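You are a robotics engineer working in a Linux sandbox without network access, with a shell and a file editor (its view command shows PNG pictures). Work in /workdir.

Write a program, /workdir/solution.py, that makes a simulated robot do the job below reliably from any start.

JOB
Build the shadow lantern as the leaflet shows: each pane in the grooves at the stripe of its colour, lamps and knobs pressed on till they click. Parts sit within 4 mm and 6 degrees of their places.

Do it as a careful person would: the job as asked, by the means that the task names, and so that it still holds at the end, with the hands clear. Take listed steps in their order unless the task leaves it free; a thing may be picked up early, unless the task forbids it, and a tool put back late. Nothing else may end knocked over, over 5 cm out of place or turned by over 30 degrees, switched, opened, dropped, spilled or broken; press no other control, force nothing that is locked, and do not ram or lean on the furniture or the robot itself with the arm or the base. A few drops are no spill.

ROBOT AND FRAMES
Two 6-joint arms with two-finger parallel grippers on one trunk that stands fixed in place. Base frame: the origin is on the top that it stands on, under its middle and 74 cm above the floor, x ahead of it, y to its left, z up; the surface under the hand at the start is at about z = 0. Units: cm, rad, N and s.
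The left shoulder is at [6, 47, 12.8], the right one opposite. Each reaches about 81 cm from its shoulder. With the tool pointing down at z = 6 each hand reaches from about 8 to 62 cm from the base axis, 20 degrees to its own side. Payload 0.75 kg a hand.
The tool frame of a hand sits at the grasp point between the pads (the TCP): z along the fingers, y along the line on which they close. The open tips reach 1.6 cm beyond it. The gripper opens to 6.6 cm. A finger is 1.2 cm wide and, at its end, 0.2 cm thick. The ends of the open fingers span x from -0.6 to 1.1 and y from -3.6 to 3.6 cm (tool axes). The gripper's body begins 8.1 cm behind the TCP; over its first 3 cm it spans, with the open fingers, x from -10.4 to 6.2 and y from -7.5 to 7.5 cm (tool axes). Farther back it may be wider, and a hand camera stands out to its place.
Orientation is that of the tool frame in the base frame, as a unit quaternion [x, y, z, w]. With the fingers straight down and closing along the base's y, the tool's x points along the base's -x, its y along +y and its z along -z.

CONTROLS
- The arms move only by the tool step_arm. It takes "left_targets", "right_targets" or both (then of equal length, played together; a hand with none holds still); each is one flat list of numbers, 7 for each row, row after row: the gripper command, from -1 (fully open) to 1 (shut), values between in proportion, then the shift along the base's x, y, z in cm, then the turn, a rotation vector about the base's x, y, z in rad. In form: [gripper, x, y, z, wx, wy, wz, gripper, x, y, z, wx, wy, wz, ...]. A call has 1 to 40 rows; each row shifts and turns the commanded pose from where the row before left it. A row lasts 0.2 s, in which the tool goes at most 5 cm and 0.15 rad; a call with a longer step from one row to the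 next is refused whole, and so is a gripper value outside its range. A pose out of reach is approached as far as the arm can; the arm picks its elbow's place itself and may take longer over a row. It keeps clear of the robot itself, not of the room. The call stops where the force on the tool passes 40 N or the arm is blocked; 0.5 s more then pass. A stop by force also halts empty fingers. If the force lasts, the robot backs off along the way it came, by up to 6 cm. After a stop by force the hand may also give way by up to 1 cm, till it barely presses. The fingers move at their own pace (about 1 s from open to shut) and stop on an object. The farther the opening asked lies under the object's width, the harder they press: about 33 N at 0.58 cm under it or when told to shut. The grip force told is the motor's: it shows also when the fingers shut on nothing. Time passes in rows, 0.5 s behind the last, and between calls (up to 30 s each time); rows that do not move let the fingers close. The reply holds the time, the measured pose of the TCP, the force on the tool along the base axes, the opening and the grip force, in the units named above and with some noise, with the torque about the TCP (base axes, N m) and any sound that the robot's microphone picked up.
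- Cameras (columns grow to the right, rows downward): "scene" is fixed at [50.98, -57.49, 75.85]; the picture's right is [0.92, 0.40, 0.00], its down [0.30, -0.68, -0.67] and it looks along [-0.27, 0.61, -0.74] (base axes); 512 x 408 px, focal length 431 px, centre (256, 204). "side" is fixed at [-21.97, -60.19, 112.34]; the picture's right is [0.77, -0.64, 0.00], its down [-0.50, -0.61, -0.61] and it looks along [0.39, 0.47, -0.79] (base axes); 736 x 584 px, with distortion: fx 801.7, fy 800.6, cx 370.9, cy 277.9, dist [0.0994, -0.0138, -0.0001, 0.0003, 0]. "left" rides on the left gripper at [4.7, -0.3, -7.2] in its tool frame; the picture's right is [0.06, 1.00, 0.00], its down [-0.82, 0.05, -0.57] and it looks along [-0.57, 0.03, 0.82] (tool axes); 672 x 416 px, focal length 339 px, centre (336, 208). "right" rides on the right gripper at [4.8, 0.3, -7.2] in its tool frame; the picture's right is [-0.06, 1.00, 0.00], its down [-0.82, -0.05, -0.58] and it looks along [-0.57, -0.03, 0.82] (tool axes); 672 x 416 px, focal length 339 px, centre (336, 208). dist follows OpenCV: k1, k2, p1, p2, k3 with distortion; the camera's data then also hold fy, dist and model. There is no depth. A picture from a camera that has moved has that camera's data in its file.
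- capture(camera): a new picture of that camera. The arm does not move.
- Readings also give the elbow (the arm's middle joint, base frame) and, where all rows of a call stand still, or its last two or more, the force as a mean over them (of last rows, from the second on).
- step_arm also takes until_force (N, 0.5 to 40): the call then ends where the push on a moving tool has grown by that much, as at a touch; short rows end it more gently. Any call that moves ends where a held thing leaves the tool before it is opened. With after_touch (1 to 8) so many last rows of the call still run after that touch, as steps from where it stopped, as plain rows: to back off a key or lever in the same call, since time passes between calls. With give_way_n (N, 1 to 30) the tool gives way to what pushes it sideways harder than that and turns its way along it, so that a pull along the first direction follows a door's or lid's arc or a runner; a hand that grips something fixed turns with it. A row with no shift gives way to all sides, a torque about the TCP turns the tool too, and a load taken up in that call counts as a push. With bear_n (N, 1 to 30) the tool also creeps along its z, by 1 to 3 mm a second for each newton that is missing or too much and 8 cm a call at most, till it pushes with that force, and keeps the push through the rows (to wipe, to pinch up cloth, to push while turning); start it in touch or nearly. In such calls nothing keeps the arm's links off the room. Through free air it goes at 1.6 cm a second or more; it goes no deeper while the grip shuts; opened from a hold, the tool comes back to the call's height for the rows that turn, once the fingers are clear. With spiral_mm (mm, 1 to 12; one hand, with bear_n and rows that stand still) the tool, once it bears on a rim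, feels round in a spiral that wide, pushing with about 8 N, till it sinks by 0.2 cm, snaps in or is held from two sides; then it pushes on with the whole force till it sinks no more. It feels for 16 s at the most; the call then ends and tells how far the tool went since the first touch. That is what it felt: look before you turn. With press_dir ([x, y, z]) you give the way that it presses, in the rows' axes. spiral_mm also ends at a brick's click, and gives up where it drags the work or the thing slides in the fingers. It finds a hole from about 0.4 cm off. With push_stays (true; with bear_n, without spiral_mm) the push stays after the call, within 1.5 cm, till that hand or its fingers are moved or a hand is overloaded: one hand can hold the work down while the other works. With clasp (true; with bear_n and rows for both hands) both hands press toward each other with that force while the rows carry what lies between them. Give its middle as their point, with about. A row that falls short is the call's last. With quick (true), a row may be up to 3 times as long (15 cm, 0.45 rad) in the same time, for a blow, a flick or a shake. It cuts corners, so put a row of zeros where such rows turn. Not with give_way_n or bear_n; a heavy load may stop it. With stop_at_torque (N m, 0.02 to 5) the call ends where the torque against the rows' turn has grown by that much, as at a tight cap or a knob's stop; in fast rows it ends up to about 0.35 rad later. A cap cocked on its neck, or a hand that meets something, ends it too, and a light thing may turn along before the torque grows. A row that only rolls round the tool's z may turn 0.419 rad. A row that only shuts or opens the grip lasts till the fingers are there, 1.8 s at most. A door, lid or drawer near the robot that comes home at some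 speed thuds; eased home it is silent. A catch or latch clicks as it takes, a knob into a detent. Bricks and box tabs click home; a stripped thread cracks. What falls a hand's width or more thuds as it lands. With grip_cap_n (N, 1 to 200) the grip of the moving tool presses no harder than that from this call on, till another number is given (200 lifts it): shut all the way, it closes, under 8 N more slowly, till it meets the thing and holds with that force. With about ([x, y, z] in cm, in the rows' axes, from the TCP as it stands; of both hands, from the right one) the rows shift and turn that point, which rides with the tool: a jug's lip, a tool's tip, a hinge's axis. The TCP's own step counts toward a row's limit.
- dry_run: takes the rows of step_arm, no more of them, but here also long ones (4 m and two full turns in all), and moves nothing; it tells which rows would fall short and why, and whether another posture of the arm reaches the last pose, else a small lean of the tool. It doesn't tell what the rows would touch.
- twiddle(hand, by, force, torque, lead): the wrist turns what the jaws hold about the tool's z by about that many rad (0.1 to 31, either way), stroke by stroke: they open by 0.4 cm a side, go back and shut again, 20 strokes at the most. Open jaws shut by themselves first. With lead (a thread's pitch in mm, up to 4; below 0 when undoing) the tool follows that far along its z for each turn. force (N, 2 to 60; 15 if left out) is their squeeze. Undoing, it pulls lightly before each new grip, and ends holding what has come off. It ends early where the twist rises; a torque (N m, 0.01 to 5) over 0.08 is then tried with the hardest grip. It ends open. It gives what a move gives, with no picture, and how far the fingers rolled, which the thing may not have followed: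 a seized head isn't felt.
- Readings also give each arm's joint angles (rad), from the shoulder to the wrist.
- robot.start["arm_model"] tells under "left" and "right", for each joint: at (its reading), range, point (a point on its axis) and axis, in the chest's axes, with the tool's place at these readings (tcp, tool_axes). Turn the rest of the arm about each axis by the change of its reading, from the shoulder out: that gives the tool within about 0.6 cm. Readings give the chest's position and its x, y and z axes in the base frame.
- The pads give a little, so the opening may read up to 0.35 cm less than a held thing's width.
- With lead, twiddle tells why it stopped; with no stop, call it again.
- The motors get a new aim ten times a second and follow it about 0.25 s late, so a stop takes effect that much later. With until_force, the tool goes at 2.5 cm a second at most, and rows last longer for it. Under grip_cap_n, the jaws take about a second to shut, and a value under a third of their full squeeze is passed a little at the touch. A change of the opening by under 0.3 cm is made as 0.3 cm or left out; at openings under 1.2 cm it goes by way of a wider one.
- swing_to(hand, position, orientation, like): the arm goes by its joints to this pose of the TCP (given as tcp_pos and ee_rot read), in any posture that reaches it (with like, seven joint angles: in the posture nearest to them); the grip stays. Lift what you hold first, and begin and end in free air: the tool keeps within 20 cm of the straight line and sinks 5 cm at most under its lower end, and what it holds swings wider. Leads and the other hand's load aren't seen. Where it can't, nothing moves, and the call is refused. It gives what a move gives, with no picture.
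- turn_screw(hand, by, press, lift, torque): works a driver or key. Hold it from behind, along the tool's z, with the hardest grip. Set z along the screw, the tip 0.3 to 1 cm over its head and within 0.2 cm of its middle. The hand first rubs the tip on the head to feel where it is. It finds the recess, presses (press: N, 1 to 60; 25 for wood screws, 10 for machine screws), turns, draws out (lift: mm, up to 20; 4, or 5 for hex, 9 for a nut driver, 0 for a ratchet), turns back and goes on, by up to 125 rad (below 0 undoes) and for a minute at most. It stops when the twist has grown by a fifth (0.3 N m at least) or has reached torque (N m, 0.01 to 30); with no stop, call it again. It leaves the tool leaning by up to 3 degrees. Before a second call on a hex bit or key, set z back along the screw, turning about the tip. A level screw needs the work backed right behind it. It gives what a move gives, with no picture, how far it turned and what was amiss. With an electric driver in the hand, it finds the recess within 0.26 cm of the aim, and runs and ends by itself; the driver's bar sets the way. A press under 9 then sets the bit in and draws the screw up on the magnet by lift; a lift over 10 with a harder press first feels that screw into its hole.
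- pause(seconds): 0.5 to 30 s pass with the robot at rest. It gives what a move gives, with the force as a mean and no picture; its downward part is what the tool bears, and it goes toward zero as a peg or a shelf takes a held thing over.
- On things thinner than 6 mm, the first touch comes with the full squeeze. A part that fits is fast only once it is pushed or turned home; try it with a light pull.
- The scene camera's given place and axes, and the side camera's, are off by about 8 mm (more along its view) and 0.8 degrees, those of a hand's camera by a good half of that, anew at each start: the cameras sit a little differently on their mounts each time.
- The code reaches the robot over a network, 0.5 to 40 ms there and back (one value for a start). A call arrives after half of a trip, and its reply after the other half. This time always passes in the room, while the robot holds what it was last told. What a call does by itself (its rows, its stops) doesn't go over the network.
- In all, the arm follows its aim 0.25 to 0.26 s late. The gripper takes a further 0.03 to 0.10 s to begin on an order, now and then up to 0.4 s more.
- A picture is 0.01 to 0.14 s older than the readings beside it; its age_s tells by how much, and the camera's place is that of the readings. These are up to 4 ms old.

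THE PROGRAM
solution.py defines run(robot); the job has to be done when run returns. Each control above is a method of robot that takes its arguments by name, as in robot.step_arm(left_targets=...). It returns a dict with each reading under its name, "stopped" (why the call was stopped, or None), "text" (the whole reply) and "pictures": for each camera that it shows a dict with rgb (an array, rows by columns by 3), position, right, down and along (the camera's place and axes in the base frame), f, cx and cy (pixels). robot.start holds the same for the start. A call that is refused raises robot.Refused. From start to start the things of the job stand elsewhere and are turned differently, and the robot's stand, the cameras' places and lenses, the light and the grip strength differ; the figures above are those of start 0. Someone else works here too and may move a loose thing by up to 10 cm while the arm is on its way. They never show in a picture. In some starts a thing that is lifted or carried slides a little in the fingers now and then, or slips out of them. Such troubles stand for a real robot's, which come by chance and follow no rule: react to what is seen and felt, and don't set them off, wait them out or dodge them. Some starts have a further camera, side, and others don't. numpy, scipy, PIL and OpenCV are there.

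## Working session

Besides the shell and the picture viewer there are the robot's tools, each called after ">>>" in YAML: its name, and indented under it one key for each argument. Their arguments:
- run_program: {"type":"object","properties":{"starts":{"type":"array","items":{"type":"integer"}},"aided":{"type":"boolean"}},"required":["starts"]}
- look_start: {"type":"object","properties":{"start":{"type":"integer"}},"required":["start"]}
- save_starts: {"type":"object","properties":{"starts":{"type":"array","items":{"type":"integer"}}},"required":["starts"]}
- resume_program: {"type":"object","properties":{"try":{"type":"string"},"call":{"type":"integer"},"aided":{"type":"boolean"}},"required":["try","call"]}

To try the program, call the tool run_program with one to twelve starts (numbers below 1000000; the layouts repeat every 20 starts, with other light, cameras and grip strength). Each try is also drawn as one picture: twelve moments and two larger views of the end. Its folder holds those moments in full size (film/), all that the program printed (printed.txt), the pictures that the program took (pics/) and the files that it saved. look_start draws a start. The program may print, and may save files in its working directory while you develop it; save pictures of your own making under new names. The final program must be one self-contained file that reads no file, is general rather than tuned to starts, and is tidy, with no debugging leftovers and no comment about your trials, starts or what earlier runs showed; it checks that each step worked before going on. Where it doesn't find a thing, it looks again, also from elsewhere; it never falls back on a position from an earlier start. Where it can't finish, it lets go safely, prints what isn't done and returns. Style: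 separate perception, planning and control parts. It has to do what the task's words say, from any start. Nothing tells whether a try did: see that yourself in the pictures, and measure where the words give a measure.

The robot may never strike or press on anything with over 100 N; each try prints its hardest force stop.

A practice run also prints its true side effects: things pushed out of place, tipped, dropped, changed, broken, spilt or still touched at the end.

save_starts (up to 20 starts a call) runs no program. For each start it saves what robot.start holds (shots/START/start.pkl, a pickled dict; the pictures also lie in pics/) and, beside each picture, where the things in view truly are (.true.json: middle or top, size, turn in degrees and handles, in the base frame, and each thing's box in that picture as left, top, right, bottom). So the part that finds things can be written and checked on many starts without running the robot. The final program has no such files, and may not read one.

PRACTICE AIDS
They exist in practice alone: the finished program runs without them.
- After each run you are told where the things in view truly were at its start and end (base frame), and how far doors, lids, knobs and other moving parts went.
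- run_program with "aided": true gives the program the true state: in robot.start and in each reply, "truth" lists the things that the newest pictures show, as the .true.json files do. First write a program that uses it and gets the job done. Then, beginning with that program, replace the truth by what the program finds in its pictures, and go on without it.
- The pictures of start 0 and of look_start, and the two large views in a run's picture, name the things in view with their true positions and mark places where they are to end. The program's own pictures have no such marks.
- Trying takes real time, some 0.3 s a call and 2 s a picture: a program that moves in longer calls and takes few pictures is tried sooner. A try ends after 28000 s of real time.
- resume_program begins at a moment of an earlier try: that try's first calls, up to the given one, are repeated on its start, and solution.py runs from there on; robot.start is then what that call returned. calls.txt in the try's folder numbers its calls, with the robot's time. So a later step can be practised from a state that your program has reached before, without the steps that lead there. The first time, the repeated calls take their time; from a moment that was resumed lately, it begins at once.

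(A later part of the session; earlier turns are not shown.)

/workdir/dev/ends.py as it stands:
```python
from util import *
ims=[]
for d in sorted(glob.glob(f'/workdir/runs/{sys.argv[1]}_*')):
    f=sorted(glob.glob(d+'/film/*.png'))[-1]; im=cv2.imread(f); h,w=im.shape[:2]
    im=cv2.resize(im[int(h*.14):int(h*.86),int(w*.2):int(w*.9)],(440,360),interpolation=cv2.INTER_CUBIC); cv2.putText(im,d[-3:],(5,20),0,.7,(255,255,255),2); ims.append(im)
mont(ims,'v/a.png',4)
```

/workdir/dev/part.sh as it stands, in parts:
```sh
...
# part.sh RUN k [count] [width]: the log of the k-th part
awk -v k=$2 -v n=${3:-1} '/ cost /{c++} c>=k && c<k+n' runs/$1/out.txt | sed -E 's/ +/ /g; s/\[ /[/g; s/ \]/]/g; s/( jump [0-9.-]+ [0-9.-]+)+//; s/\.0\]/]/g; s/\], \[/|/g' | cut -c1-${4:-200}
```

>>> run_program:
  starts: [1030,1031,1032,1033,1034,1035,1036,1037,1038,1039]
  aided: false

```text
start 1030: the program ran to its end; ended at 1539 s after 766 calls; force stops 0; side effects: none; picture: runs/059_start1030/film.png
truly, at the start (base frame, cm): lantern base middle [27.0, -5.2, 1.9], turned -96.0 degrees; bamboo spindle middle [37.0, -34.5, 7.2], turned -90.0 degrees; picture drum middle [28.0, -34.5, 3.9], turned -90.0 degrees; vane wheel middle [19.0, -33.5, 1.7], turned -90.0 degrees; lantern post middle [39.5, 25.0, 8.2], turned -90.0 degrees; lantern post middle [39.5, 20.0, 8.2], turned -90.0 degrees; lantern post middle [39.5, 15.0, 8.2], turned -90.0 degrees; lantern post middle [39.5, 10.0, 8.2], turned -90.0 degrees; red lantern pane middle [24.9, -23.0, 6.1], turned -90.0 degrees; yellow lantern pane middle [29.9, -23.0, 6.1], turned -90.0 degrees; red lantern pane middle [34.9, -23.0, 6.1], turned -90.0 degrees; yellow lantern pane middle [39.9, -23.0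, 6.1], turned -90.0 degrees; lantern top frame middle [24.5, 12.8, 1.6], turned -90.0 degrees; little lamp middle [18.0, -19.0, 1.8], turned -90.0 degrees; little lamp middle [18.0, -23.5, 1.8], turned -90.0 degrees; gold knob middle [18.5, 26.0, 1.7], turned -90.0 degrees
truly, at the end (base frame, cm): lantern base middle [27.0, -5.2, 1.9], turned -96.0 degrees; bamboo spindle middle [27.0, -5.2, 7.1], turned -43.0 degrees; picture drum middle [27.0, -5.2, 8.5], turned -65.0 degrees; vane wheel middle [27.0, -5.2, 12.5], turned -6.0 degrees; lantern post middle [32.4, -0.8, 8.1], turned 175.0 degrees; lantern post middle [31.4, -10.5, 8.1], turned -96.0 degrees; lantern post middle [22.6, 0.1, 8.1], turned -96.0 degrees; lantern post middle [21.6, -9.6, 8.1], turned -96.0 degrees; red lantern pane middle [31.9, -5.7, 7.8], turned -95.0 degrees; yellow lantern pane middle [27.5, -0.3, 7.8], turned 174.0 degrees; red lantern pane middle [22.2, -4.8, 7.8], turned -96.0 degrees; yellow lantern pane middle [26.6, -10.1, 7.8], turned 174.0 degrees; lantern top frame middle [27.1, -5.2, 13.8], turned -6.0 degrees; little lamp middle [27.2, -3.5, 4.2], turned -46.0 degrees; little lamp middle [26.9, -6.9, 4.2], turned -46.0 degrees; gold knob middle [32.4, -0.8, 15.5], turned -81.0 degrees
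time 3132.464499473572

start 1031: the program ran to its end; ended at 1428 s after 698 calls; force stops 0; side effects: none; picture: runs/059_start1031/film.png
truly, at the start (base frame, cm): lantern base middle [22.1, -0.6, 1.9], turned -98.0 degrees; bamboo spindle middle [36.3, -30.2, 7.2], turned -92.0 degrees; picture drum middle [27.3, -29.9, 3.9], turned -92.0 degrees; vane wheel middle [18.3, -28.7, 1.7], turned -92.0 degrees; lantern post middle [39.4, 29.5, 8.2], turned -92.0 degrees; lantern post middle [39.1, 24.5, 8.2], turned -92.0 degrees; lantern post middle [38.9, 19.5, 8.2], turned -92.0 degrees; lantern post middle [38.7, 14.5, 8.2], turned -92.0 degrees; red lantern pane middle [24.5, -18.4, 6.1], turned -92.0 degrees; yellow lantern pane middle [29.5, -18.5, 6.1], turned -92.0 degrees; red lantern pane middle [34.5, -18.6, 6.1], turned -92.0 degrees; yellow lantern pane middle [39.5, -18.8, 6.1], turned -92.0 degrees; lantern top frame middle [23.8, 18.0, 1.6], turned -92.0 degrees; little lamp middle [17.7, -14.2, 1.8], turned -92.0 degrees; little lamp middle [17.6, -18.7, 1.8], turned -92.0 degrees; gold knob middle [18.4, 31.4, 1.7], turned -92.0 degrees
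truly, at the end (base frame, cm): lantern base middle [22.1, -0.6, 1.9], turned -98.0 degrees; bamboo spindle middle [22.1, -0.6, 7.1], turned -46.0 degrees; picture drum middle [22.1, -0.5, 8.5], turned -49.0 degrees; vane wheel middle [22.1, -0.5, 12.5], turned -109.0 degrees; lantern post middle [18.0, 4.9, 8.1], turned 172.0 degrees; lantern post middle [27.6, 3.6, 8.1], turned -98.0 degrees; lantern post middle [16.6, -4.7, 8.1], turned -98.0 degrees; lantern post middle [26.3, -6.1, 8.1], turned -98.0 degrees; red lantern pane middle [26.9, -1.2, 7.8], turned -98.0 degrees; yellow lantern pane middle [22.8, 4.2, 7.8], turned -8.0 degrees; red lantern pane middle [17.3, 0.0, 7.8], turned -98.0 degrees; yellow lantern pane middle [21.4, -5.4, 7.8], turned 172.0 degrees; lantern top frame middle [22.1, -0.5, 13.8], turned -98.0 degrees; little lamp middle [22.3, 1.2, 4.2], turned -48.0 degrees; little lamp middle [21.9, -2.3, 4.2], turned -47.0 degrees; gold knob middle [18.0, 4.9, 15.5], turned -130.0 degrees
time 2956.3117232322693

start 1032: the program ran to its end; ended at 1451 s after 710 calls; force stops 0; side effects: none; picture: runs/059_start1032/film.png
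truly, at the start (base frame, cm): lantern base middle [28.1, -4.3, 1.9], turned -102.0 degrees; bamboo spindle middle [37.0, -34.5, 7.2], turned -90.0 degrees; picture drum middle [28.0, -34.5, 3.9], turned -90.0 degrees; vane wheel middle [19.0, -33.5, 1.7], turned -90.0 degrees; lantern post middle [39.7, 25.1, 8.2], turned -90.0 degrees; lantern post middle [39.6, 20.1, 8.2], turned -90.0 degrees; lantern post middle [39.6, 15.1, 8.2], turned -90.0 degrees; lantern post middle [39.6, 10.1, 8.2], turned -90.0 degrees; red lantern pane middle [24.9, -23.0, 6.1], turned -90.0 degrees; yellow lantern pane middle [29.9, -23.0, 6.1], turned -90.0 degrees; red lantern pane middle [34.9, -23.0, 6.1], turned -90.0 degrees; yellow lantern pane middle [39.9, -23.0, 6.1], turned -90.0 degrees; lantern top frame middle [24.6, 13.0, 1.6], turned -90.0 degrees; little lamp middle [18.0, -19.0, 1.8], turned -90.0 degrees; little lamp middle [18.0, -23.5, 1.8], turned -90.0 degrees; gold knob middle [18.7, 26.2, 1.7], turned -90.0 degrees
truly, at the end (base frame, cm): lantern base middle [28.1, -4.3, 1.9], turned -102.0 degrees; bamboo spindle middle [28.1, -4.3, 7.1], turned -49.0 degrees; picture drum middle [28.1, -4.2, 8.5], turned -50.0 degrees; vane wheel middle [28.2, -4.3, 12.5], turned -91.0 degrees; lantern post middle [31.9, -10.1, 8.1], turned 168.0 degrees; lantern post middle [22.3, -8.1, 8.1], turned 169.0 degrees; lantern post middle [24.3, 1.5, 8.1], turned 168.0 degrees; lantern post middle [33.9, -0.4, 8.1], turned -102.0 degrees; red lantern pane middle [33.0, -5.3, 7.8], turned -102.0 degrees; yellow lantern pane middle [27.1, -9.1, 7.8], turned 169.0 degrees; red lantern pane middle [23.3, -3.3, 7.8], turned -102.0 degrees; yellow lantern pane middle [29.1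, 0.5, 7.8], turned -12.0 degrees; lantern top frame middle [28.2, -4.3, 13.8], turned -101.0 degrees; little lamp middle [27.8, -6.0, 4.2], turned -51.0 degrees; little lamp middle [28.5, -2.6, 4.2], turned -52.0 degrees; gold knob middle [22.3, -8.1, 15.5], turned -110.0 degrees
time 2945.6791627407074

start 1033: the program ran to its end; ended at 1434 s after 719 calls; force stops 0; side effects: none; picture: runs/059_start1033/film.png
truly, at the start (base frame, cm): lantern base middle [21.0, -5.5, 1.9], turned -80.0 degrees; bamboo spindle middle [37.0, -34.5, 7.2], turned -90.0 degrees; picture drum middle [28.0, -34.5, 3.9], turned -90.0 degrees; vane wheel middle [19.0, -33.5, 1.7], turned -90.0 degrees; lantern post middle [39.5, 25.0, 8.2], turned -90.0 degrees; lantern post middle [39.5, 20.0, 8.2], turned -90.0 degrees; lantern post middle [39.5, 15.0, 8.2], turned -90.0 degrees; lantern post middle [39.5, 10.0, 8.2], turned -90.0 degrees; red lantern pane middle [24.9, -23.0, 6.1], turned -90.0 degrees; yellow lantern pane middle [29.9, -23.0, 6.1], turned -90.0 degrees; red lantern pane middle [34.9, -23.0, 6.1], turned -90.0 degrees; yellow lantern pane middle [39.9, -23.0, 6.1], turned -90.0 degrees; lantern top frame middle [24.5, 12.8, 1.6], turned -90.0 degrees; little lamp middle [18.0, -19.0, 1.8], turned -90.0 degrees; little lamp middle [18.0, -23.5, 1.8], turned -90.0 degrees; gold knob middle [18.5, 26.0, 1.7], turned -90.0 degrees
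truly, at the end (base frame, cm): lantern base middle [21.0, -5.6, 1.9], turned -80.0 degrees; bamboo spindle middle [21.0, -5.5, 7.1], turned -48.0 degrees; picture drum middle [21.0, -5.6, 8.5], turned -50.0 degrees; vane wheel middle [21.0, -5.5, 12.5], turned 171.0 degrees; lantern post middle [26.6, -9.6, 8.1], turned -170.0 degrees; lantern post middle [15.3, -1.6, 8.1], turned -171.0 degrees; lantern post middle [25.0, 0.1, 8.1], turned -80.0 degrees; lantern post middle [16.9, -11.2, 8.1], turned -80.0 degrees; red lantern pane middle [25.8, -4.8, 7.8], turned -80.0 degrees; yellow lantern pane middle [20.1, -0.7, 7.8], turned -170.0 degrees; red lantern pane middle [16.1, -6.4, 7.8], turned -81.0 degrees; yellow lantern pane middle [21.8, -10.5, 7.8], turned -170.0 degrees; lantern top frame middle [21.0, -5.6, 13.8], turned -80.0 degrees; little lamp middle [20.7, -3.8, 4.2], turned -29.0 degrees; little lamp middle [21.3, -7.3, 4.2], turned -30.0 degrees; gold knob middle [15.3, -1.6, 15.5], turned -90.0 degrees
time 3027.988821744919

start 1034: the program ran to its end; ended at 1465 s after 720 calls; force stops 0; side effects: none; picture: runs/059_start1034/film.png
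truly, at the start (base frame, cm): lantern base middle [25.2, -1.2, 1.9], turned -90.0 degrees; bamboo spindle middle [42.2, -31.1, 7.2], turned -89.0 degrees; picture drum middle [33.2, -31.3, 3.9], turned -89.0 degrees; vane wheel middle [24.2, -30.4, 1.7], turned -89.0 degrees; lantern post middle [44.5, 30.0, 8.2], turned -90.0 degrees; lantern post middle [44.5, 25.0, 8.2], turned -90.0 degrees; lantern post middle [44.5, 20.0, 8.2], turned -90.0 degrees; lantern post middle [44.5, 15.0, 8.2], turned -90.0 degrees; red lantern pane middle [29.9, -19.8, 6.1], turned -89.0 degrees; yellow lantern pane middle [34.9, -19.7, 6.1], turned -89.0 degrees; red lantern pane middle [39.9, -19.6, 6.1], turned -89.0 degrees; yellow lantern pane middle [44.9, -19.5, 6.1], turned -89.0 degrees; lantern top frame middle [29.5, 17.8, 1.6], turned -90.0 degrees; little lamp middle [22.9, -15.9, 1.8], turned -89.0 degrees; little lamp middle [23.0, -20.4, 1.8], turned -89.0 degrees; gold knob middle [23.5, 31.0, 1.7], turned -90.0 degrees
truly, at the end (base frame, cm): lantern base middle [25.2, -1.2, 1.9], turned -90.0 degrees; bamboo spindle middle [25.2, -1.2, 7.1], turned -38.0 degrees; picture drum middle [25.2, -1.2, 8.5], turned -78.0 degrees; vane wheel middle [25.2, -1.2, 12.5], turned -98.0 degrees; lantern post middle [20.3, 3.7, 8.1], turned -180.0 degrees; lantern post middle [30.1, 3.8, 8.1], turned -90.0 degrees; lantern post middle [20.3, -6.1, 8.1], turned -90.0 degrees; lantern post middle [30.1, -6.0, 8.1], turned -90.0 degrees; red lantern pane middle [30.2, -1.2, 7.8], turned -90.0 degrees; yellow lantern pane middle [25.3, -6.0, 7.8], turned -180.0 degrees; red lantern pane middle [20.3, -1.2, 7.8], turned -90.0 degrees; yellow lantern pane middle [25.2,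 3.8, 7.8], turned -180.0 degrees; lantern top frame middle [25.2, -1.1, 13.8], turned -90.0 degrees; gold knob middle [20.3, -6.1, 15.5], turned -120.0 degrees; gold knob middle [20.3, 3.7, 15.5], turned -120.0 degrees; gold knob middle [30.1, 3.8, 15.5], turned -100.0 degrees
time 2992.3530530929565

start 1035: the program ran to its end; ended at 1389 s after 677 calls; force stops 0; side effects: none; picture: runs/059_start1035/film.png
truly, at the start (base frame, cm): lantern base middle [19.3, -4.7, 1.9], turned -96.0 degrees; bamboo spindle middle [37.0, -34.5, 7.2], turned -90.0 degrees; picture drum middle [28.0, -34.5, 3.9], turned -90.0 degrees; vane wheel middle [19.0, -33.5, 1.7], turned -90.0 degrees; lantern post middle [39.5, 25.0, 8.2], turned -90.0 degrees; lantern post middle [39.5, 20.0, 8.2], turned -90.0 degrees; lantern post middle [39.5, 15.0, 8.2], turned -90.0 degrees; lantern post middle [39.5, 10.0, 8.2], turned -90.0 degrees; red lantern pane middle [24.9, -23.0, 6.1], turned -90.0 degrees; yellow lantern pane middle [29.9, -23.0, 6.1], turned -90.0 degrees; red lantern pane middle [34.9, -23.0, 6.1], turned -90.0 degrees; yellow lantern pane middle [39.9, -23.0, 6.1], turned -90.0 degrees; lantern top frame middle [24.5, 12.8, 1.6], turned -90.0 degrees; little lamp middle [18.0, -19.0, 1.8], turned -90.0 degrees; little lamp middle [18.0, -23.5, 1.8], turned -90.0 degrees; gold knob middle [18.5, 26.0, 1.7], turned -90.0 degrees
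truly, at the end (base frame, cm): lantern base middle [19.3, -4.9, 1.9], turned -96.0 degrees; bamboo spindle middle [19.3, -4.9, 7.1], turned -44.0 degrees; picture drum middle [19.3, -4.9, 8.5], turned -42.0 degrees; vane wheel middle [19.3, -4.9, 12.5], turned -6.0 degrees; lantern post middle [23.6, -10.3, 8.1], turned 174.0 degrees; lantern post middle [14.9, 0.5, 8.1], turned 174.0 degrees; lantern post middle [24.7, -0.5, 8.1], turned -96.0 degrees; lantern post middle [13.9, -9.2, 8.1], turned -96.0 degrees; red lantern pane middle [24.2, -5.4, 7.8], turned -96.0 degrees; yellow lantern pane middle [19.8, 0.0, 7.8], turned 174.0 degrees; red lantern pane middle [14.4, -4.4, 7.8], turned -96.0 degrees; yellow lantern pane middle [18.8, -9.8, 7.8], turned 174.0 degrees; lantern top frame middle [19.2, -4.9, 13.8], turned -6.0 degrees; little lamp middle [19.1, -6.6, 4.2], turned -45.0 degrees; little lamp middle [19.5, -3.1, 4.2], turned -46.0 degrees; gold knob middle [24.7, -0.5, 15.5], turned -167.0 degrees
time 2920.769767999649

start 1036: the program ran to its end; ended at 1373 s after 711 calls; force stops 0; side effects: none; picture: runs/059_start1036/film.png
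truly, at the start (base frame, cm): lantern base middle [22.3, -0.4, 1.9], turned -18.0 degrees; bamboo spindle middle [32.1, -29.8, 7.2], turned -89.0 degrees; picture drum middle [23.1, -30.0, 3.9], turned -89.0 degrees; vane wheel middle [14.1, -29.2, 1.7], turned -89.0 degrees; lantern post middle [34.5, 30.0, 8.2], turned -90.0 degrees; lantern post middle [34.5, 25.0, 8.2], turned -90.0 degrees; lantern post middle [34.5, 20.0, 8.2], turned -90.0 degrees; lantern post middle [34.5, 15.0, 8.2], turned -90.0 degrees; red lantern pane middle [19.8, -18.6, 6.1], turned -89.0 degrees; yellow lantern pane middle [24.8, -18.5, 6.1], turned -89.0 degrees; red lantern pane middle [29.8, -18.4, 6.1], turned -89.0 degrees; yellow lantern pane middle [34.7, -18.3, 6.1], turned -89.0 degrees; lantern top frame middle [19.5, 17.8, 1.6], turned -90.0 degrees; little lamp middle [12.8, -14.7, 1.8], turned -89.0 degrees; little lamp middle [12.8, -19.2, 1.8], turned -89.0 degrees; gold knob middle [13.5, 31.0, 1.7], turned -90.0 degrees
truly, at the end (base frame, cm): lantern base middle [22.3, -0.4, 1.9], turned -18.0 degrees; bamboo spindle middle [22.3, -0.4, 7.1], turned -70.0 degrees; picture drum middle [22.3, -0.4, 8.5], turned -67.0 degrees; vane wheel middle [22.3, -0.5, 12.5], turned 174.0 degrees; lantern post middle [19.2, 5.7, 8.1], turned 162.0 degrees; lantern post middle [28.5, 2.7, 8.1], turned -18.0 degrees; lantern post middle [16.1, -3.6, 8.1], turned -108.0 degrees; lantern post middle [25.4, -6.6, 8.1], turned -108.0 degrees; red lantern pane middle [23.8, 4.2, 7.8], turned -18.0 degrees; yellow lantern pane middle [26.9, -2.0, 7.8], turned -108.0 degrees; red lantern pane middle [20.8, -5.1, 7.8], turned -18.0 degrees; yellow lantern pane middle [17.6,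 1.0, 7.8], turned -108.0 degrees; lantern top frame middle [22.3, -0.4, 13.8], turned -18.0 degrees; little lamp middle [20.6, 0.1, 4.2], turned -86.0 degrees; little lamp middle [23.9, -1.0, 4.2], turned -47.0 degrees; gold knob middle [28.5, 2.7, 15.5], turned -86.0 degrees
time 2918.779839038849

start 1037: the program ran to its end; ended at 1419 s after 687 calls; force stops 0; side effects: none; picture: runs/059_start1037/film.png
truly, at the start (base frame, cm): lantern base middle [16.1, 0.5, 1.9], turned -83.0 degrees; bamboo spindle middle [31.4, -31.3, 7.2], turned -90.0 degrees; picture drum middle [22.4, -31.3, 3.9], turned -90.0 degrees; vane wheel middle [13.4, -30.2, 1.7], turned -90.0 degrees; lantern post middle [34.5, 30.0, 8.2], turned -90.0 degrees; lantern post middle [34.5, 25.0, 8.2], turned -90.0 degrees; lantern post middle [34.5, 20.0, 8.2], turned -90.0 degrees; lantern post middle [34.5, 15.0, 8.2], turned -90.0 degrees; red lantern pane middle [19.4, -19.8, 6.1], turned -90.0 degrees; yellow lantern pane middle [24.4, -19.8, 6.1], turned -90.0 degrees; red lantern pane middle [29.4, -19.8, 6.1], turned -90.0 degrees; yellow lantern pane middle [34.4, -19.8, 6.1], turned -90.0 degrees; lantern top frame middle [19.5, 17.8, 1.6], turned -90.0 degrees; little lamp middle [12.5, -15.7, 1.8], turned -90.0 degrees; little lamp middle [12.5, -20.2, 1.8], turned -90.0 degrees; gold knob middle [13.5, 31.0, 1.7], turned -90.0 degrees
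truly, at the end (base frame, cm): lantern base middle [16.1, 0.5, 1.9], turned -83.0 degrees; bamboo spindle middle [16.1, 0.5, 7.1], turned -56.0 degrees; picture drum middle [16.2, 0.5, 8.5], turned -74.0 degrees; vane wheel middle [16.2, 0.5, 12.5], turned -94.0 degrees; lantern post middle [10.7, 4.8, 8.1], turned -173.0 degrees; lantern post middle [20.4, 5.9, 8.1], turned -83.0 degrees; lantern post middle [11.8, -5.0, 8.1], turned -83.0 degrees; lantern post middle [21.6, -3.8, 8.1], turned -83.0 degrees; red lantern pane middle [21.0, 1.0, 7.8], turned -83.0 degrees; yellow lantern pane middle [15.5, 5.3, 7.8], turned -174.0 degrees; red lantern pane middle [11.3, -0.2, 7.8], turned -83.0 degrees; yellow lantern pane middle [16.7, -4.3, 7.8], turned -173.0 degrees; lantern top frame middle [16.1, 0.5, 13.8], turned -83.0 degrees; little lamp middle [15.9, 2.2, 4.2], turned -34.0 degrees; little lamp middle [16.3, -1.2, 4.2], turned -15.0 degrees; gold knob middle [10.7, 4.8, 15.5], turned -114.0 degrees
time 2948.4347467422485

start 1038: the program ran to its end; ended at 1441 s after 705 calls; force stops 0; side effects: none; picture: runs/059_start1038/film.png
truly, at the start (base frame, cm): lantern base middle [22.9, -5.7, 1.9], turned -95.0 degrees; bamboo spindle middle [36.5, -36.1, 7.2], turned -92.0 degrees; picture drum middle [27.5, -35.8, 3.9], turned -92.0 degrees; vane wheel middle [18.5, -34.5, 1.7], turned -92.0 degrees; lantern post middle [39.5, 25.0, 8.2], turned -90.0 degrees; lantern post middle [39.5, 20.0, 8.2], turned -90.0 degrees; lantern post middle [39.5, 15.0, 8.2], turned -90.0 degrees; lantern post middle [39.5, 10.0, 8.2], turned -90.0 degrees; red lantern pane middle [24.8, -24.2, 6.1], turned -92.0 degrees; yellow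 lantern pane middle [29.8, -24.4, 6.1], turned -92.0 degrees; red lantern pane middle [34.8, -24.6, 6.1], turned -92.0 degrees; yellow lantern pane middle [39.8, -24.7, 6.1], turned -92.0 degrees; lantern top frame middle [24.5, 12.8, 1.6], turned -90.0 degrees; little lamp middle [18.0, -20.0, 1.8], turned -92.0 degrees; little lamp middle [17.9, -24.5, 1.8], turned -92.0 degrees; gold knob middle [18.5, 26.0, 1.7], turned -90.0 degrees
truly, at the end (base frame, cm): lantern base middle [22.9, -5.7, 1.9], turned -95.0 degrees; bamboo spindle middle [22.9, -5.7, 7.1], turned -43.0 degrees; picture drum middle [22.9, -5.8, 8.5], turned -47.0 degrees; vane wheel middle [23.0, -5.7, 12.5], turned -7.0 degrees; lantern post middle [27.4, -11.0, 8.1], turned 175.0 degrees; lantern post middle [18.5, -0.4, 8.1], turned 175.0 degrees; lantern post middle [28.3, -1.3, 8.1], turned -95.0 degrees; lantern post middle [17.6, -10.2, 8.1], turned -95.0 degrees; red lantern pane middle [27.9, -6.2, 7.8], turned -95.0 degrees; yellow lantern pane middle [23.4, -0.8, 7.8], turned 175.0 degrees; red lantern pane middle [18.0, -5.3, 7.8], turned -95.0 degrees; yellow lantern pane middle [22.4, -10.5, 7.8], turned 175.0 degrees; lantern top frame middle [23.0, -5.7, 13.8], turned -95.0 degrees; little lamp middle [23.1, -4.0, 4.2], turned -47.0 degrees; little lamp middle [22.8, -7.4, 4.2], turned -47.0 degrees; gold knob middle [18.5, -0.4, 15.5], turned -104.0 degrees
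time 2998.639272928238

start 1039: the program ran to its end; ended at 1611 s after 821 calls; force stops 0; side effects: none; picture: runs/059_start1039/film.png
truly, at the start (base frame, cm): lantern base middle [31.0, -0.2, 1.9], turned 94.0 degrees; bamboo spindle middle [36.9, -30.6, 7.2], turned -87.0 degrees; picture drum middle [27.9, -31.1, 3.9], turned -87.0 degrees; vane wheel middle [18.8, -30.5, 1.7], turned -87.0 degrees; lantern post middle [39.5, 30.0, 8.2], turned -90.0 degrees; lantern post middle [39.5, 25.0, 8.2], turned -90.0 degrees; lantern post middle [39.5, 20.0, 8.2], turned -90.0 degrees; lantern post middle [39.5, 15.0, 8.2], turned -90.0 degrees; red lantern pane middle [24.2, -19.7, 6.1], turned -87.0 degrees; yellow lantern pane middle [29.2, -19.5, 6.1], turned -87.0 degrees; red lantern pane middle [34.2, -19.2, 6.1], turned -87.0 degrees; yellow lantern pane middle [39.2, -19.0, 6.1], turned -87.0 degrees; lantern top frame middle [24.5, 17.8, 1.6], turned -90.0 degrees; little lamp middle [17.1, -16.1, 1.8], turned -87.0 degrees; little lamp middle [17.3, -20.6, 1.8], turned -87.0 degrees; gold knob middle [18.5, 31.0, 1.7], turned -90.0 degrees
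truly, at the end (base frame, cm): lantern base middle [31.0, -0.2, 1.9], turned 94.0 degrees; bamboo spindle middle [31.0, -0.2, 7.1], turned -32.0 degrees; picture drum middle [31.0, -0.2, 8.5], turned -77.0 degrees; vane wheel middle [31.0, -0.2, 12.5], turned -133.0 degrees; lantern post middle [36.2, -4.8, 8.1], turned -176.0 degrees; lantern post middle [25.8, 4.4, 8.1], turned -176.0 degrees; lantern post middle [35.6, 5.0, 8.1], turned -86.0 degrees; lantern post middle [26.4, -5.4, 8.1], turned -86.0 degrees; red lantern pane middle [35.9, 0.0, 7.8], turned -86.0 degrees; yellow lantern pane middle [31.3, -5.1, 7.8], turned -176.0 degrees; red lantern pane middle [26.2, -0.5, 7.8], turned -86.0 degrees; yellow lantern pane middle [30.7, 4.7, 7.8], turned -177.0 degrees; lantern top frame middle [31.0, -0.2, 13.8], turned -86.0 degrees; little lamp middle [31.1, -2.0, 4.2], turned -33.0 degrees; little lamp middle [30.9, 1.5, 4.2], turned -35.0 degrees; gold knob middle [25.8, 4.3, 15.5], turned -90.0 degrees
time 3343.5949749946594
```

```bash
cd /workdir; for d in runs/059_start*; do echo "== $d: $(grep -c '== done' $d/out.txt) done; clicks $(grep -ciE 'heard.*(click|snap)' $d/out.txt); $(tail -1 $d/out.txt | cut -c1-100)"; grep -E '^!!|no way|line up again|Traceback|thud' $d/out.txt | cut -c1-200; done; dev/p dev/ends.py 059
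```

```text
== runs/059_start1030: 18 done; clicks 6; The lantern is built.
== runs/059_start1031: 18 done; clicks 6; The lantern is built.
  no way right [ 1.634  0.047  2.313 -1.18   0.802  1.984] [ 0.596  0.338  1.435  0.519  1.478 -1.897]
  no way right [ 1.634  0.047  2.313 -1.18   0.802  1.984] [ 0.651  0.6    1.004  0.479  1.749 -2.046]
  no way right [ 1.176 -0.718  2.166  0.04   1.197 -0.103] [ 1.627  0.301  1.422 -0.833  1.328  1.525]
== runs/059_start1032: 18 done; clicks 6; The lantern is built.
== runs/059_start1033: 18 done; clicks 6; The lantern is built.
!! the lamp is no longer seen in the fingers call 64
== runs/059_start1034: 18 done; clicks 6; The lantern is built.
!! the drum is not where it was call 149
  no way right [ 1.136 -0.711  2.15   0.045  1.187  0.038] [ 1.601 -0.214  2.578 -1.439  0.482  2.022]
== runs/059_start1035: 18 done; clicks 6; The lantern is built.
== runs/059_start1036: 18 done; clicks 6; The lantern is built.
  no way right [ 1.248 -0.719  2.15  -0.051  1.234  0.002] [ 1.735 -0.128  2.367 -1.236  0.568  1.662]
  no way right [ 0.884  0.654  0.904  0.469  1.668 -1.683] [ 1.737 -0.121  2.367 -1.245  0.566  1.67 ]
== runs/059_start1037: 18 done; clicks 6; The lantern is built.
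  no way right [ 1.393 -0.717  2.165 -0.122  1.191  0.047] [ 1.72  -0.113  2.043 -0.646  1.035  1.363]
  no way right [ 0.816  0.664  0.922  0.357  1.762 -1.912] [ 1.724 -0.119  2.043 -0.646  1.044  1.357]
== runs/059_start1038: 18 done; clicks 6; The lantern is built.
  no way right [ 1.543  0.062  2.38  -1.241  0.81   2.127] [ 0.422 -0.017  1.922  0.56   1.281 -1.722]
  no way right [ 1.543  0.062  2.38  -1.241  0.81   2.127] [ 0.449  0.215  1.616  0.515  1.483 -1.926]
  no way right [ 1.543  0.062  2.38  -1.241  0.81   2.127] [ 0.514  0.449  1.257  0.463  1.706 -2.085]
  no way right [ 1.543  0.062  2.38  -1.241  0.81   2.127] [ 0.468 -0.251  2.176  0.564  1.087 -1.419]
== runs/059_start1039: 18 done; clicks 6; The lantern is built.
!! the drum has slid in the fingers call 174
```

View /workdir/v/a.png

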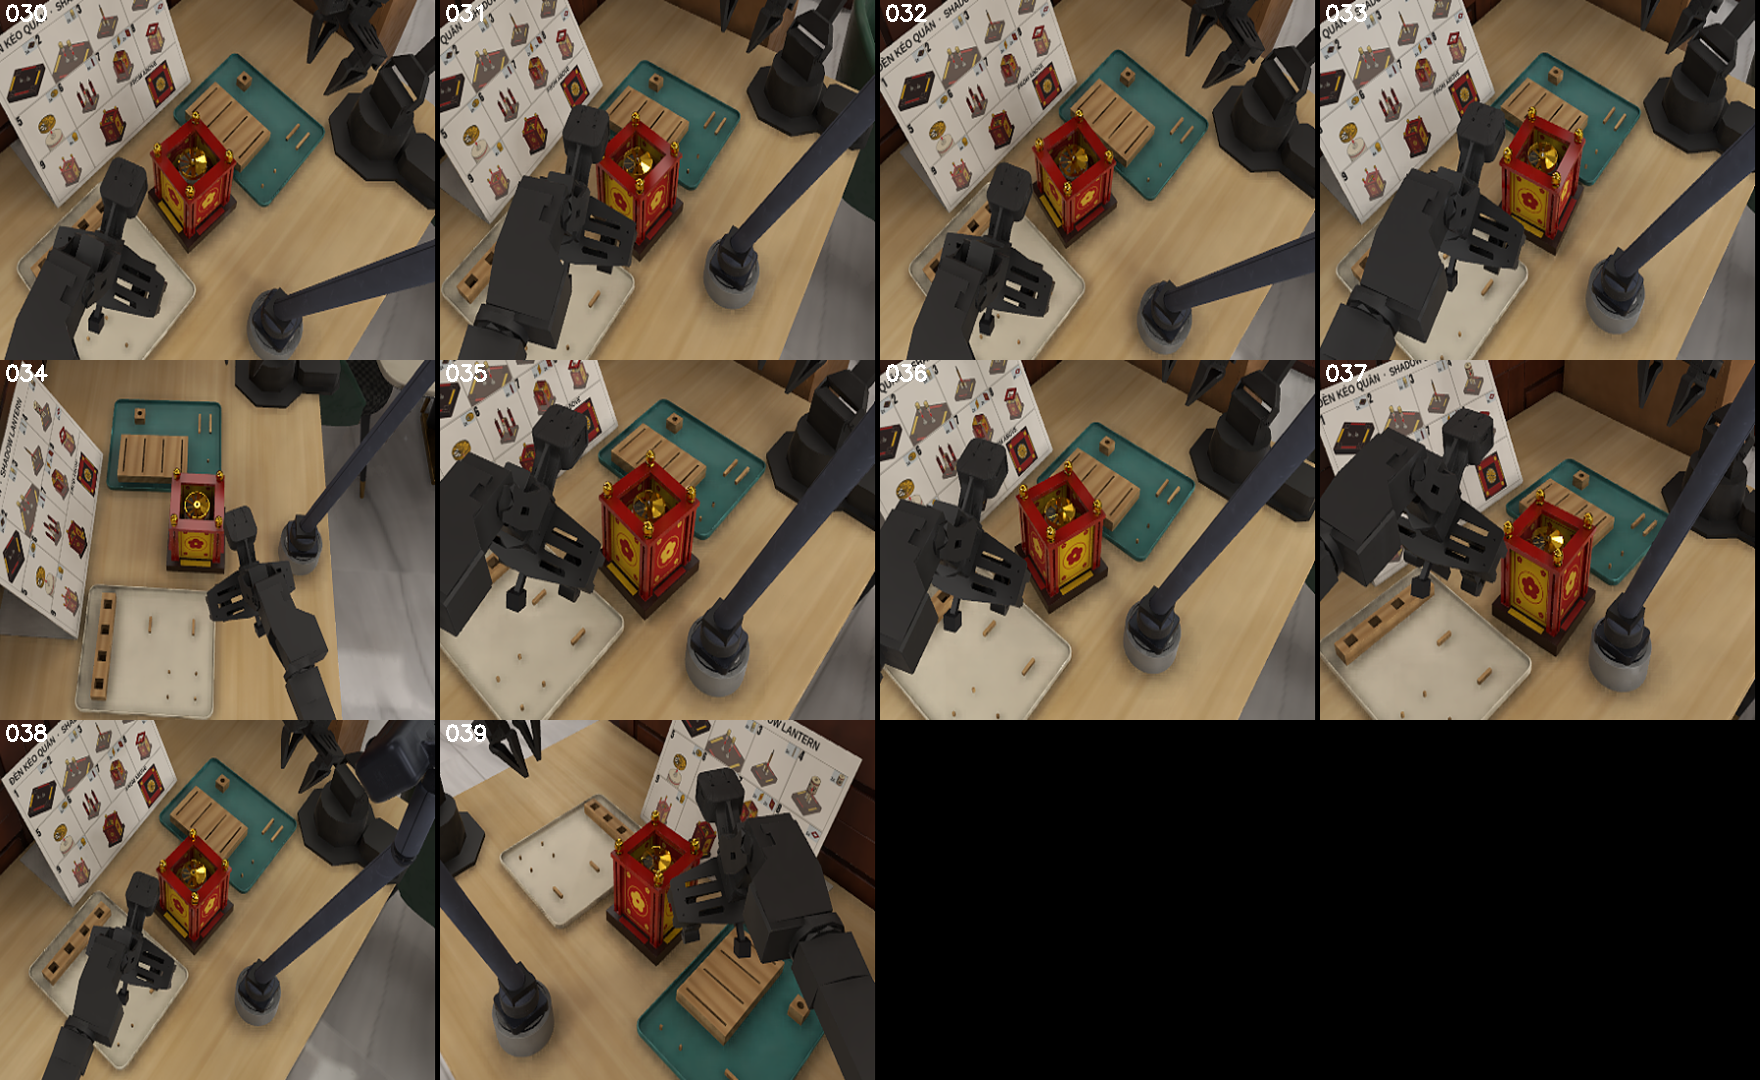

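```bash
cd /workdir; for s in 1033 1034 1039; do echo "=========== $s"; n=$(grep -n '^!!' runs/059_start$s/out.txt | head -1 | cut -d: -f1); sed -n "$((n-24)),$((n+16))p" runs/059_start$s/out.txt | sed -E 's/ +/ /g' | cut -c1-230; done
```

```text
=========== 1033
left base [ 0.94 373. ]
 post rack [39.8 17.8] [ 0.91 2965. ]
 [('post', array([ 0.9, 593. ])), ('post', array([ 0.92, 558. ])), ('post', array([ 0.95, 587. ])), ('post', array([ 0.93, 603. ]))]
 top frame [25. 12.8] [ 0.95 827. ]
 knob [24.7 21.7] [ 0.85 139. ]
 knob [24.7 26.2] [ 0.88 125. ]
 knob [18.7 21.7] [ 0.9 121. ]
 knob [18.7 26.2] [ 0.89 133. ]
lamp right tilt 10 cost 0.7 [1.76 0. 2.87]
 spot right lamp [[0.98, 46.0]] [ 18.442 -18.97 1.786]
 grasp error [ 0.125 -0.08 0.001 0.002 0.002 0.002] gap 1.25 error [ 0.084 -0.037 -0.005 0. 0.001 0.002]
 jump -2/27 spot left base [[0.92, 331.0]] [21.483 -5.759 1.962]
 look right [[0.77, 27.0], [0.96, 214.0]] doubt 0.058 grip [-0.1 0.001 -0.029 -0.002 -0.001 0. ] off [ 1. -3.6 21.3 -8.4 -2.4 3.1]
 look right [[0.73, 26.0], [0.93, 213.0]] doubt 0.045 grip [-0.101 0.007 -0.036 0. 0.002 -0. ] off [ 1. -0.5 9.7 -4.2 -2.4 2.1]
 jump 2/33 look left [[0.77, 22.0], [0.88, 438.0]] doubt 0.049 grip [-0.091 0.008 -0.057 0. 0. -0. ] off [ 0.2 -0.1 10.3 -0.3 -3.4 -0.3]
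 == over call 53 clock 185.8 true [] mine [21.167 -3.937 6.252] base [] [21.46 -5.664 -0.03 ] drag [1. 7. 8. 2. 1. 2.]
 peck 0 [-0. -0.] hover [-0.2 0.2 -0.5]
 sink 0.22 [ 0.9 0.7 -0.3 4.7 1.8 -2.7] F 3.7
 peck 1 [ 0. -0.] hover [ 1.1 0.2 -1.1] hover [-0.7 -1.3 -3.6] hover [ 0.7 0. -0.5]
 sink 0.22 [ 1. 0.2 -0.4 1.1 -2.5 1.7] F 7.5
 peck 2 [-0.2 0.6] hover [ 0.7 -0.3 1.1]
 sink 0.22 [ 0.4 0.7 -0.3 1.9 -2.5 -0.7] F 6.3
 jump 0/10 jump 2/46 jump 1/46 look left right [[0.51, 49.0], [0.9, 647.0]] doubt 0.086 grip [-0.091 0.008 -0.059 0. 0. -0. ] off [ 0.6 0.1 5.4 -5. 4. -1.6]
Setback: the lamp is no longer seen in the fingers.
!! the lamp is no longer seen in the fingers call 64
 spot left base [[0.93, 535.0]] [21.414 -5.669 1.975]
 spot right base [[1.0, 156.0]] [21.426 -5.639 1.971]
 jump 1/9 look right [[0.51, 33.0]] doubt 0.416 grip [-0.091 0.008 -0.059 0. 0. -0. ] off [ -80.3 -256.6 193.7 322.2 -88.1 -178.6]
 jump 1/27 spot left base [[0.92, 331.0]] [21.459 -5.734 1.966]
 jump 0/9 look right [[0.63, 27.0], [0.95, 225.0]] doubt 0.081 grip [-0.102 0.007 -0.048 0.001 0.009 -0. ] off [ 3.8 -4.2 11.2 -27.1 10.2 -6. ]
 jump -0/9 look right [[0.67, 29.0], [0.95, 207.0]] doubt 0.052 grip [-0.097 0.015 -0.08 0.004 0.012 -0.001] off [ 0.3 -1. 9.4 -6.8 -2.2 4.9]
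 jump 7/34 look left [[0.7, 23.0], [0.89, 450.0]] doubt 0.049 grip [-0.103 0.013 -0.068 0.004 0.013 -0.001] off [-1. -0.5 9.7 -4.3 -2.6 4.2]
 == over call 81 clock 237.0 true [] mine [21.072 -3.947 6.201] base [] [21.48 -5.636 -0.021] drag [ 2. 11. 7. 1. 3. 2.]
 peck 0 [-0. -0.] hover [-0.9 0.5 1.1] hover [-0.2 -1.1 -0.5]
 sink 0.22 [-1.5 0. -2.5 -0.8 2.7 3.4] F -2.1
 sink 0.55 [-1.2 0.2 -6.1 -4.8 1.9 -0.1] F -2.1
 sink 0.98 [-1. 0.8 -9.2 -5.7 1.6 -0.8] F 2.8
 sink 1.25 [-1.4 1.2 -9.3 -2.1 5.7 4.8] F 3.9
 push 10 [-1.2 1.1 -9.4 0.8 4.2 5. ] F [0.7 2.2 7.9]
 text ['heard: snap']
 push 15 [ -1.6 0.5 -10.3 -4.5 3.7 5.9] F [-0.4 -0.4 12.8]
=========== 1034
 spot right spindle [[1.0, 27.0], [0.91, 61.0]] [ 42.13 -31.496 7.164]
 grasp error [-0.098 0.139 -0.017 -0.001 0.003 -0.001] gap 1.05 error [-0.139 0.136 -0.016 -0.001 0.001 -0.001]
 jump -1/26 spot left base [[0.89, 287.0], [0.95, 19.0], [0.94, 17.0]] [25.319 -1.262 1.938]
 look right [[0.99, 91.0], [0.99, 305.0]] doubt 0.048 grip [ 0.14 -0.001 0.005 0.01 -0.003 0. ] off [ 4.6 2.5 47.4 0.1 -11.1 -5.4]
 look right [[0.96, 89.0], [1.0, 262.0]] doubt 0.030 grip [ 0.138 -0.001 0.007 0.01 -0.003 0. ] off [ 0.4 -0.3 9.6 -7.6 3.1 0.7]
 jump! 23/11 jump -1/34 look left [[0.95, 76.0], [0.92, 453.0]] doubt 0.441 grip [ 0.021 -0.002 0.083 0.01 -0.005 -0. ] off [-0. 0.7 9.3 -2.7 2.7 0.4]
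 jump 10/31 look left [[0.86, 81.0], [0.91, 408.0]] doubt 0.044 grip [ 0.021 -0.002 0.049 0.009 -0.008 -0. ] off [-0.6 1.5 10.8 3.5 6.8 -0.8]
 look left [[0.98, 61.0], [0.99, 487.0]] doubt 0.032 grip [ 0.027 -0.002 0.052 0.009 -0.007 -0. ] off [-0.6 1.5 11.4 4.1 6.3 -1. ]
 == over call 126 clock 334.6 true [] mine [25.315 -1.154 9.91 ] base [] [25.328 -1.269 -0.058] drag [ 3. 13. 8. 2. 3. 1.]
 peck 0 [-0. -0.] hover [-1. -0.3 -0.1] hover [-0. 0.3 -1.9]
 sink 0.22 [ 0.1 0.2 -3.6 1.8 -2.7 -0.5] F 0.4
 sink 0.66 [-0.5 0.3 -7.2 -0.5 0.5 -0.7] F -1.9
 sink 1.15 [-0.2 0.8 -9. 1.7 -0.8 -0.3] F 0.0
 sink 1.44 [ 0.1 -0.1 -13.5 0.7 -2.3 -0.6] F 0.4
 sink 1.97 [ -0. -0. -17.4 1.9 -2.7 -0.4] F 3.3
 spot left right spindle [[1.0, 843.0], [0.97, 148.0], [1.0, 39.0], [0.98, 46.0]] [25.343 -1.238 7.015]
 confirm [ 0.97 148. ] [-0.032 -0.006 -0.022 0.002 -0.004 -0. ]
 == done call 139 clock 351.6 true [] mine [25.343 -1.238 7.015] base [] [25.329 -1.159 -0.067] drag [ 3. 13. 7. 2. 2. 1.]
drum right tilt 5 cost 0.0 [0. 0. 5.08]
 jump 3/17 spot right drum [[0.19, 171.0]] [ 33.139 -31.542 3.928]
 jump 11/18 spot right drum [[0.19, 188.0]] [ 33.139 -31.542 3.928]
 jump 2/18 spot right drum [[0.24, 189.0]] [ 33.139 -31.542 3.928]
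 jump! 40/16 spot right drum [[0.96, 133.0]] [ 36.061 -30.268 3.898]
Setback: the drum is not where it was.
!! the drum is not where it was call 149
 spot right base [[1.0, 513.0], [0.93, 75.0], [1.0, 6.0], [1.0, 29.0]] [25.358 -1.134 1.929]
 jump 2/28 spot left base [[0.9, 273.0], [0.97, 48.0], [0.95, 19.0], [1.0, 9.0]] [25.353 -1.219 1.93 ]
 jump 14/18 spot right drum [[0.16, 186.0]] [ 33.137 -31.543 3.928]
 jump 3/18 spot right drum [[0.26, 190.0]] [ 33.137 -31.543 3.928]
 jump! 33/16 spot right drum [[0.94, 131.0]] [ 36.004 -30.259 3.896]
 drum [ 36.6 -30.1] [ 0.92 963. ]
 drum [ 36.6 -30.1] [ 0.36 878. ]
 relocate drum [ 0.92 1262. ] [ 36.852 -30.047 3.948] 0
drum right tilt 5 cost 0.0 [0. 0. 5.08]
 spot right drum [[0.96, 152.0]] [ 36.878 -30.055 3.997]
 grasp error [ 0.014 -0.076 -0.014 -0.001 0.001 0.004] gap 5.54 error [-0.001 -0.065 -0.013 -0.002 0.001 0.004]
 spot left base [[0.91, 272.0], [0.98, 48.0], [1.0, 19.0], [1.0, 9.0]] [25.247 -1.308 1.955]
 look right [[0.93, 199.0], [1.0, 120.0], [0.0, 0.0]] doubt 0.240 grip [ 0.03 -0.01 0.088 0.003 0.003 -0. ] off [ 3.8 4.8 75.9 -4.5 -9.2 -3.2]
 look right [[0.92, 199.0], [1.0, 168.0], [0.0, 0.0]] doubt 0.092 grip [ 0.03 -0.01 0.089 0.003 0.003 -0.001] off [ -0.7 0.7 2.2 -20.4 19. -0.5]
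 look left [[0.96, 118.0], [0.94, 184.0], [1.0, 4.0]] doubt 0.064 grip [ 0.03 -0.01 0.088 0.003 0.003 -0.001] off [ -0.8 -0.5 3. -17.5 20.7 0.1]
 == over call 195 clock 471.1 true [] mine [25.039 -1.588 11.023] base [] [25.167 -1.383 -0.037] drag [3. 6. 8. 3. 5. 4.]
=========== 1039
 == done call 139 clock 334.8 true [] mine [31.155 -0.209 7.1 ] base [] [31.199 -0.168 -0.003] drag [ 2. 13. 10. 2. 7. 1.]
drum right tilt 10 cost 0.1 [0. 0. 5.08]
 spot right drum [[0.98, 161.0]] [ 27.811 -31.128 3.922]
 grasp error [ 0.065 -0.044 0.087 0.003 0.005 0.002] gap 5.46 error [ 0.079 -0.001 0.079 -0.002 0.005 -0.001]
 spot left base [[0.93, 274.0], [0.92, 47.0], [1.0, 8.0], [0.95, 19.0]] [31.186 -0.176 1.984]
 look right [[0.95, 223.0], [1.0, 115.0], [0.0, 0.0]] doubt 0.158 grip [-0.152 -0.003 -0.058 -0.001 0.001 -0.001] off [ 0.3 -0.9 77. -12. 4.4 -0.1]
 look right [[0.92, 223.0], [1.0, 181.0], [0.0, 0.0]] doubt 0.076 grip [-0.152 -0.003 -0.06 -0.002 0.001 -0.002] off [ 0.7 -0.6 4.9 -4.5 2. 2.2]
 look left [[0.94, 116.0], [0.99, 160.0], [0.0, 0.0]] doubt 0.063 grip [-0.152 -0.003 -0.061 -0.002 0.001 -0.002] off [ 0.3 -0. 5.7 -0.5 1.7 3.6]
 == over call 156 clock 369.3 true [] mine [31.145 -0.188 11.325] base [] [31.182 -0.125 -0.004] drag [ 1. 11. 7. 2. 4. 2.]
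 peck 0 [-0. -0.] hover [ 0.5 0.2 -2.6] hover [0.2 0.3 3.2] hover [0.6 0.6 2.8] hover [-0.2 -0.1 0.5]
 sink 0.22 [ 0.7 0.8 0.2 6.8 -5.1 0.8] F 3.3
 sink 0.37 [ 0.5 0.4 -2. 6.3 -5.3 -0.3] F 4.5
 peck 1 [ 0. -0.] hover [-0. -0. 0.6]
 sink 0.22 [-0.3 0.2 -1.1 4.4 -1.8 -0.2] F 0.3
 sink 0.41 [ 0.1 0.7 -2.3 6.6 -3.1 -0.3] F 4.1
 sink 0.56 [ 0.3 0.7 -2.8 7.6 -3.6 -0.5] F 5.2
 peck 2 [-0.2 0.6] hover [0.3 0.3 2.2]
 sink 0.22 [-0.3 -0.2 -1.6 0.8 0.2 -0.9] F -1.2
 sink 0.46 [-0.2 -0.2 -3.6 0.3 -1.1 -0.4] F 1.0
 sink 0.66 [ 0.2 0.6 -3.7 4.5 -3.6 -0. ] F 2.6
 sink 0.81 [ 0.8 1.3 -4.5 9.3 -6.3 -1. ] F 3.8
 sink 0.96 [ 0.1 0.2 -8.4 5.3 -5. -0.4] F 3.4
 jump! 186/26 jump 0/7 look left right [[0.96, 284.0]] doubt 0.082 grip [-0.199 -0.001 -0.931 0.001 -0.223 -0.002] off [ -1.6 -3.8 -0.4 183.4 -142.6 -1.8]
Setback: the drum has slid in the fingers.
!! the drum has slid in the fingers call 174
 spot left base [[0.99, 517.0], [0.96, 75.0], [0.0, 0.0], [1.0, 29.0]] [31.214 -0.171 1.988]
 spot right base [[0.0, 0.0], [0.0, 0.0], [0.0, 0.0], [0.0, 0.0]] [31.214 -0.171 1.988]
 jump 1/17 look right [[0.88, 171.0]] doubt 0.735 grip [-0.199 -0.001 -0.951 -0. -0.23 -0.001] off [-120.5 -232.9 127.2 471.5 -305. 151.3]
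 spot right drum [[0.94, 189.0]] [ 27.887 -31.245 3.994]
drum right tilt 10 cost 0.1 [0. 0. 5.08]
 spot right drum [[0.97, 179.0]] [ 27.916 -31.247 3.985]
 grasp error [-0.036 -0.009 0.059 0.003 0.002 -0.001] gap 5.46 error [-0.048 0.003 0.053 0.003 0.002 0. ]
 spot left base [[0.93, 273.0], [0.99, 46.0], [1.0, 8.0], [0.89, 18.0]] [31.22 -0.183 1.987]
 look right [[0.95, 205.0], [1.0, 105.0], [0.0, 0.0]] doubt 0.219 grip [-0.045 -0.017 -0.001 -0.002 0.003 -0.003] off [ 1.3 -1.2 77.3 -7.3 4.4 -3.1]
 look right [[0.92, 205.0], [1.0, 174.0], [0.0, 0.0]] doubt 0.086 grip [-0.045 -0.017 -0.001 -0.003 0.003 -0.007] off [-0.3 -0.5 5.1 -9.6 2.4 8.5]
 look left [[0.95, 112.0], [1.0, 165.0], [0.75, 4.0]] doubt 0.064 grip [-0.045 -0.017 -0.002 -0.003 0.003 -0.007] off [-1. -0.2 6.2 -6.9 0.3 9.7]
 == over call 215 clock 467.8 true [] mine [31.071 -0.219 11.392] base [] [31.222 -0.135 0.008] drag [2. 9. 8. 1. 4. 1.]
 peck 0 [-0. -0.] hover [ 0.7 -0. -1.7]
 sink 0.22 [ 0.8 0.4 -0.8 4.3 -1.5 1.5] F 1.0
 sink 0.38 [ 1. 0.1 -3.5 4. -3.5 0.6] F -0.3
 sink 0.65 [ 0.9 0.1 -5.2 5. -4.2 0.9] F -0.3
```

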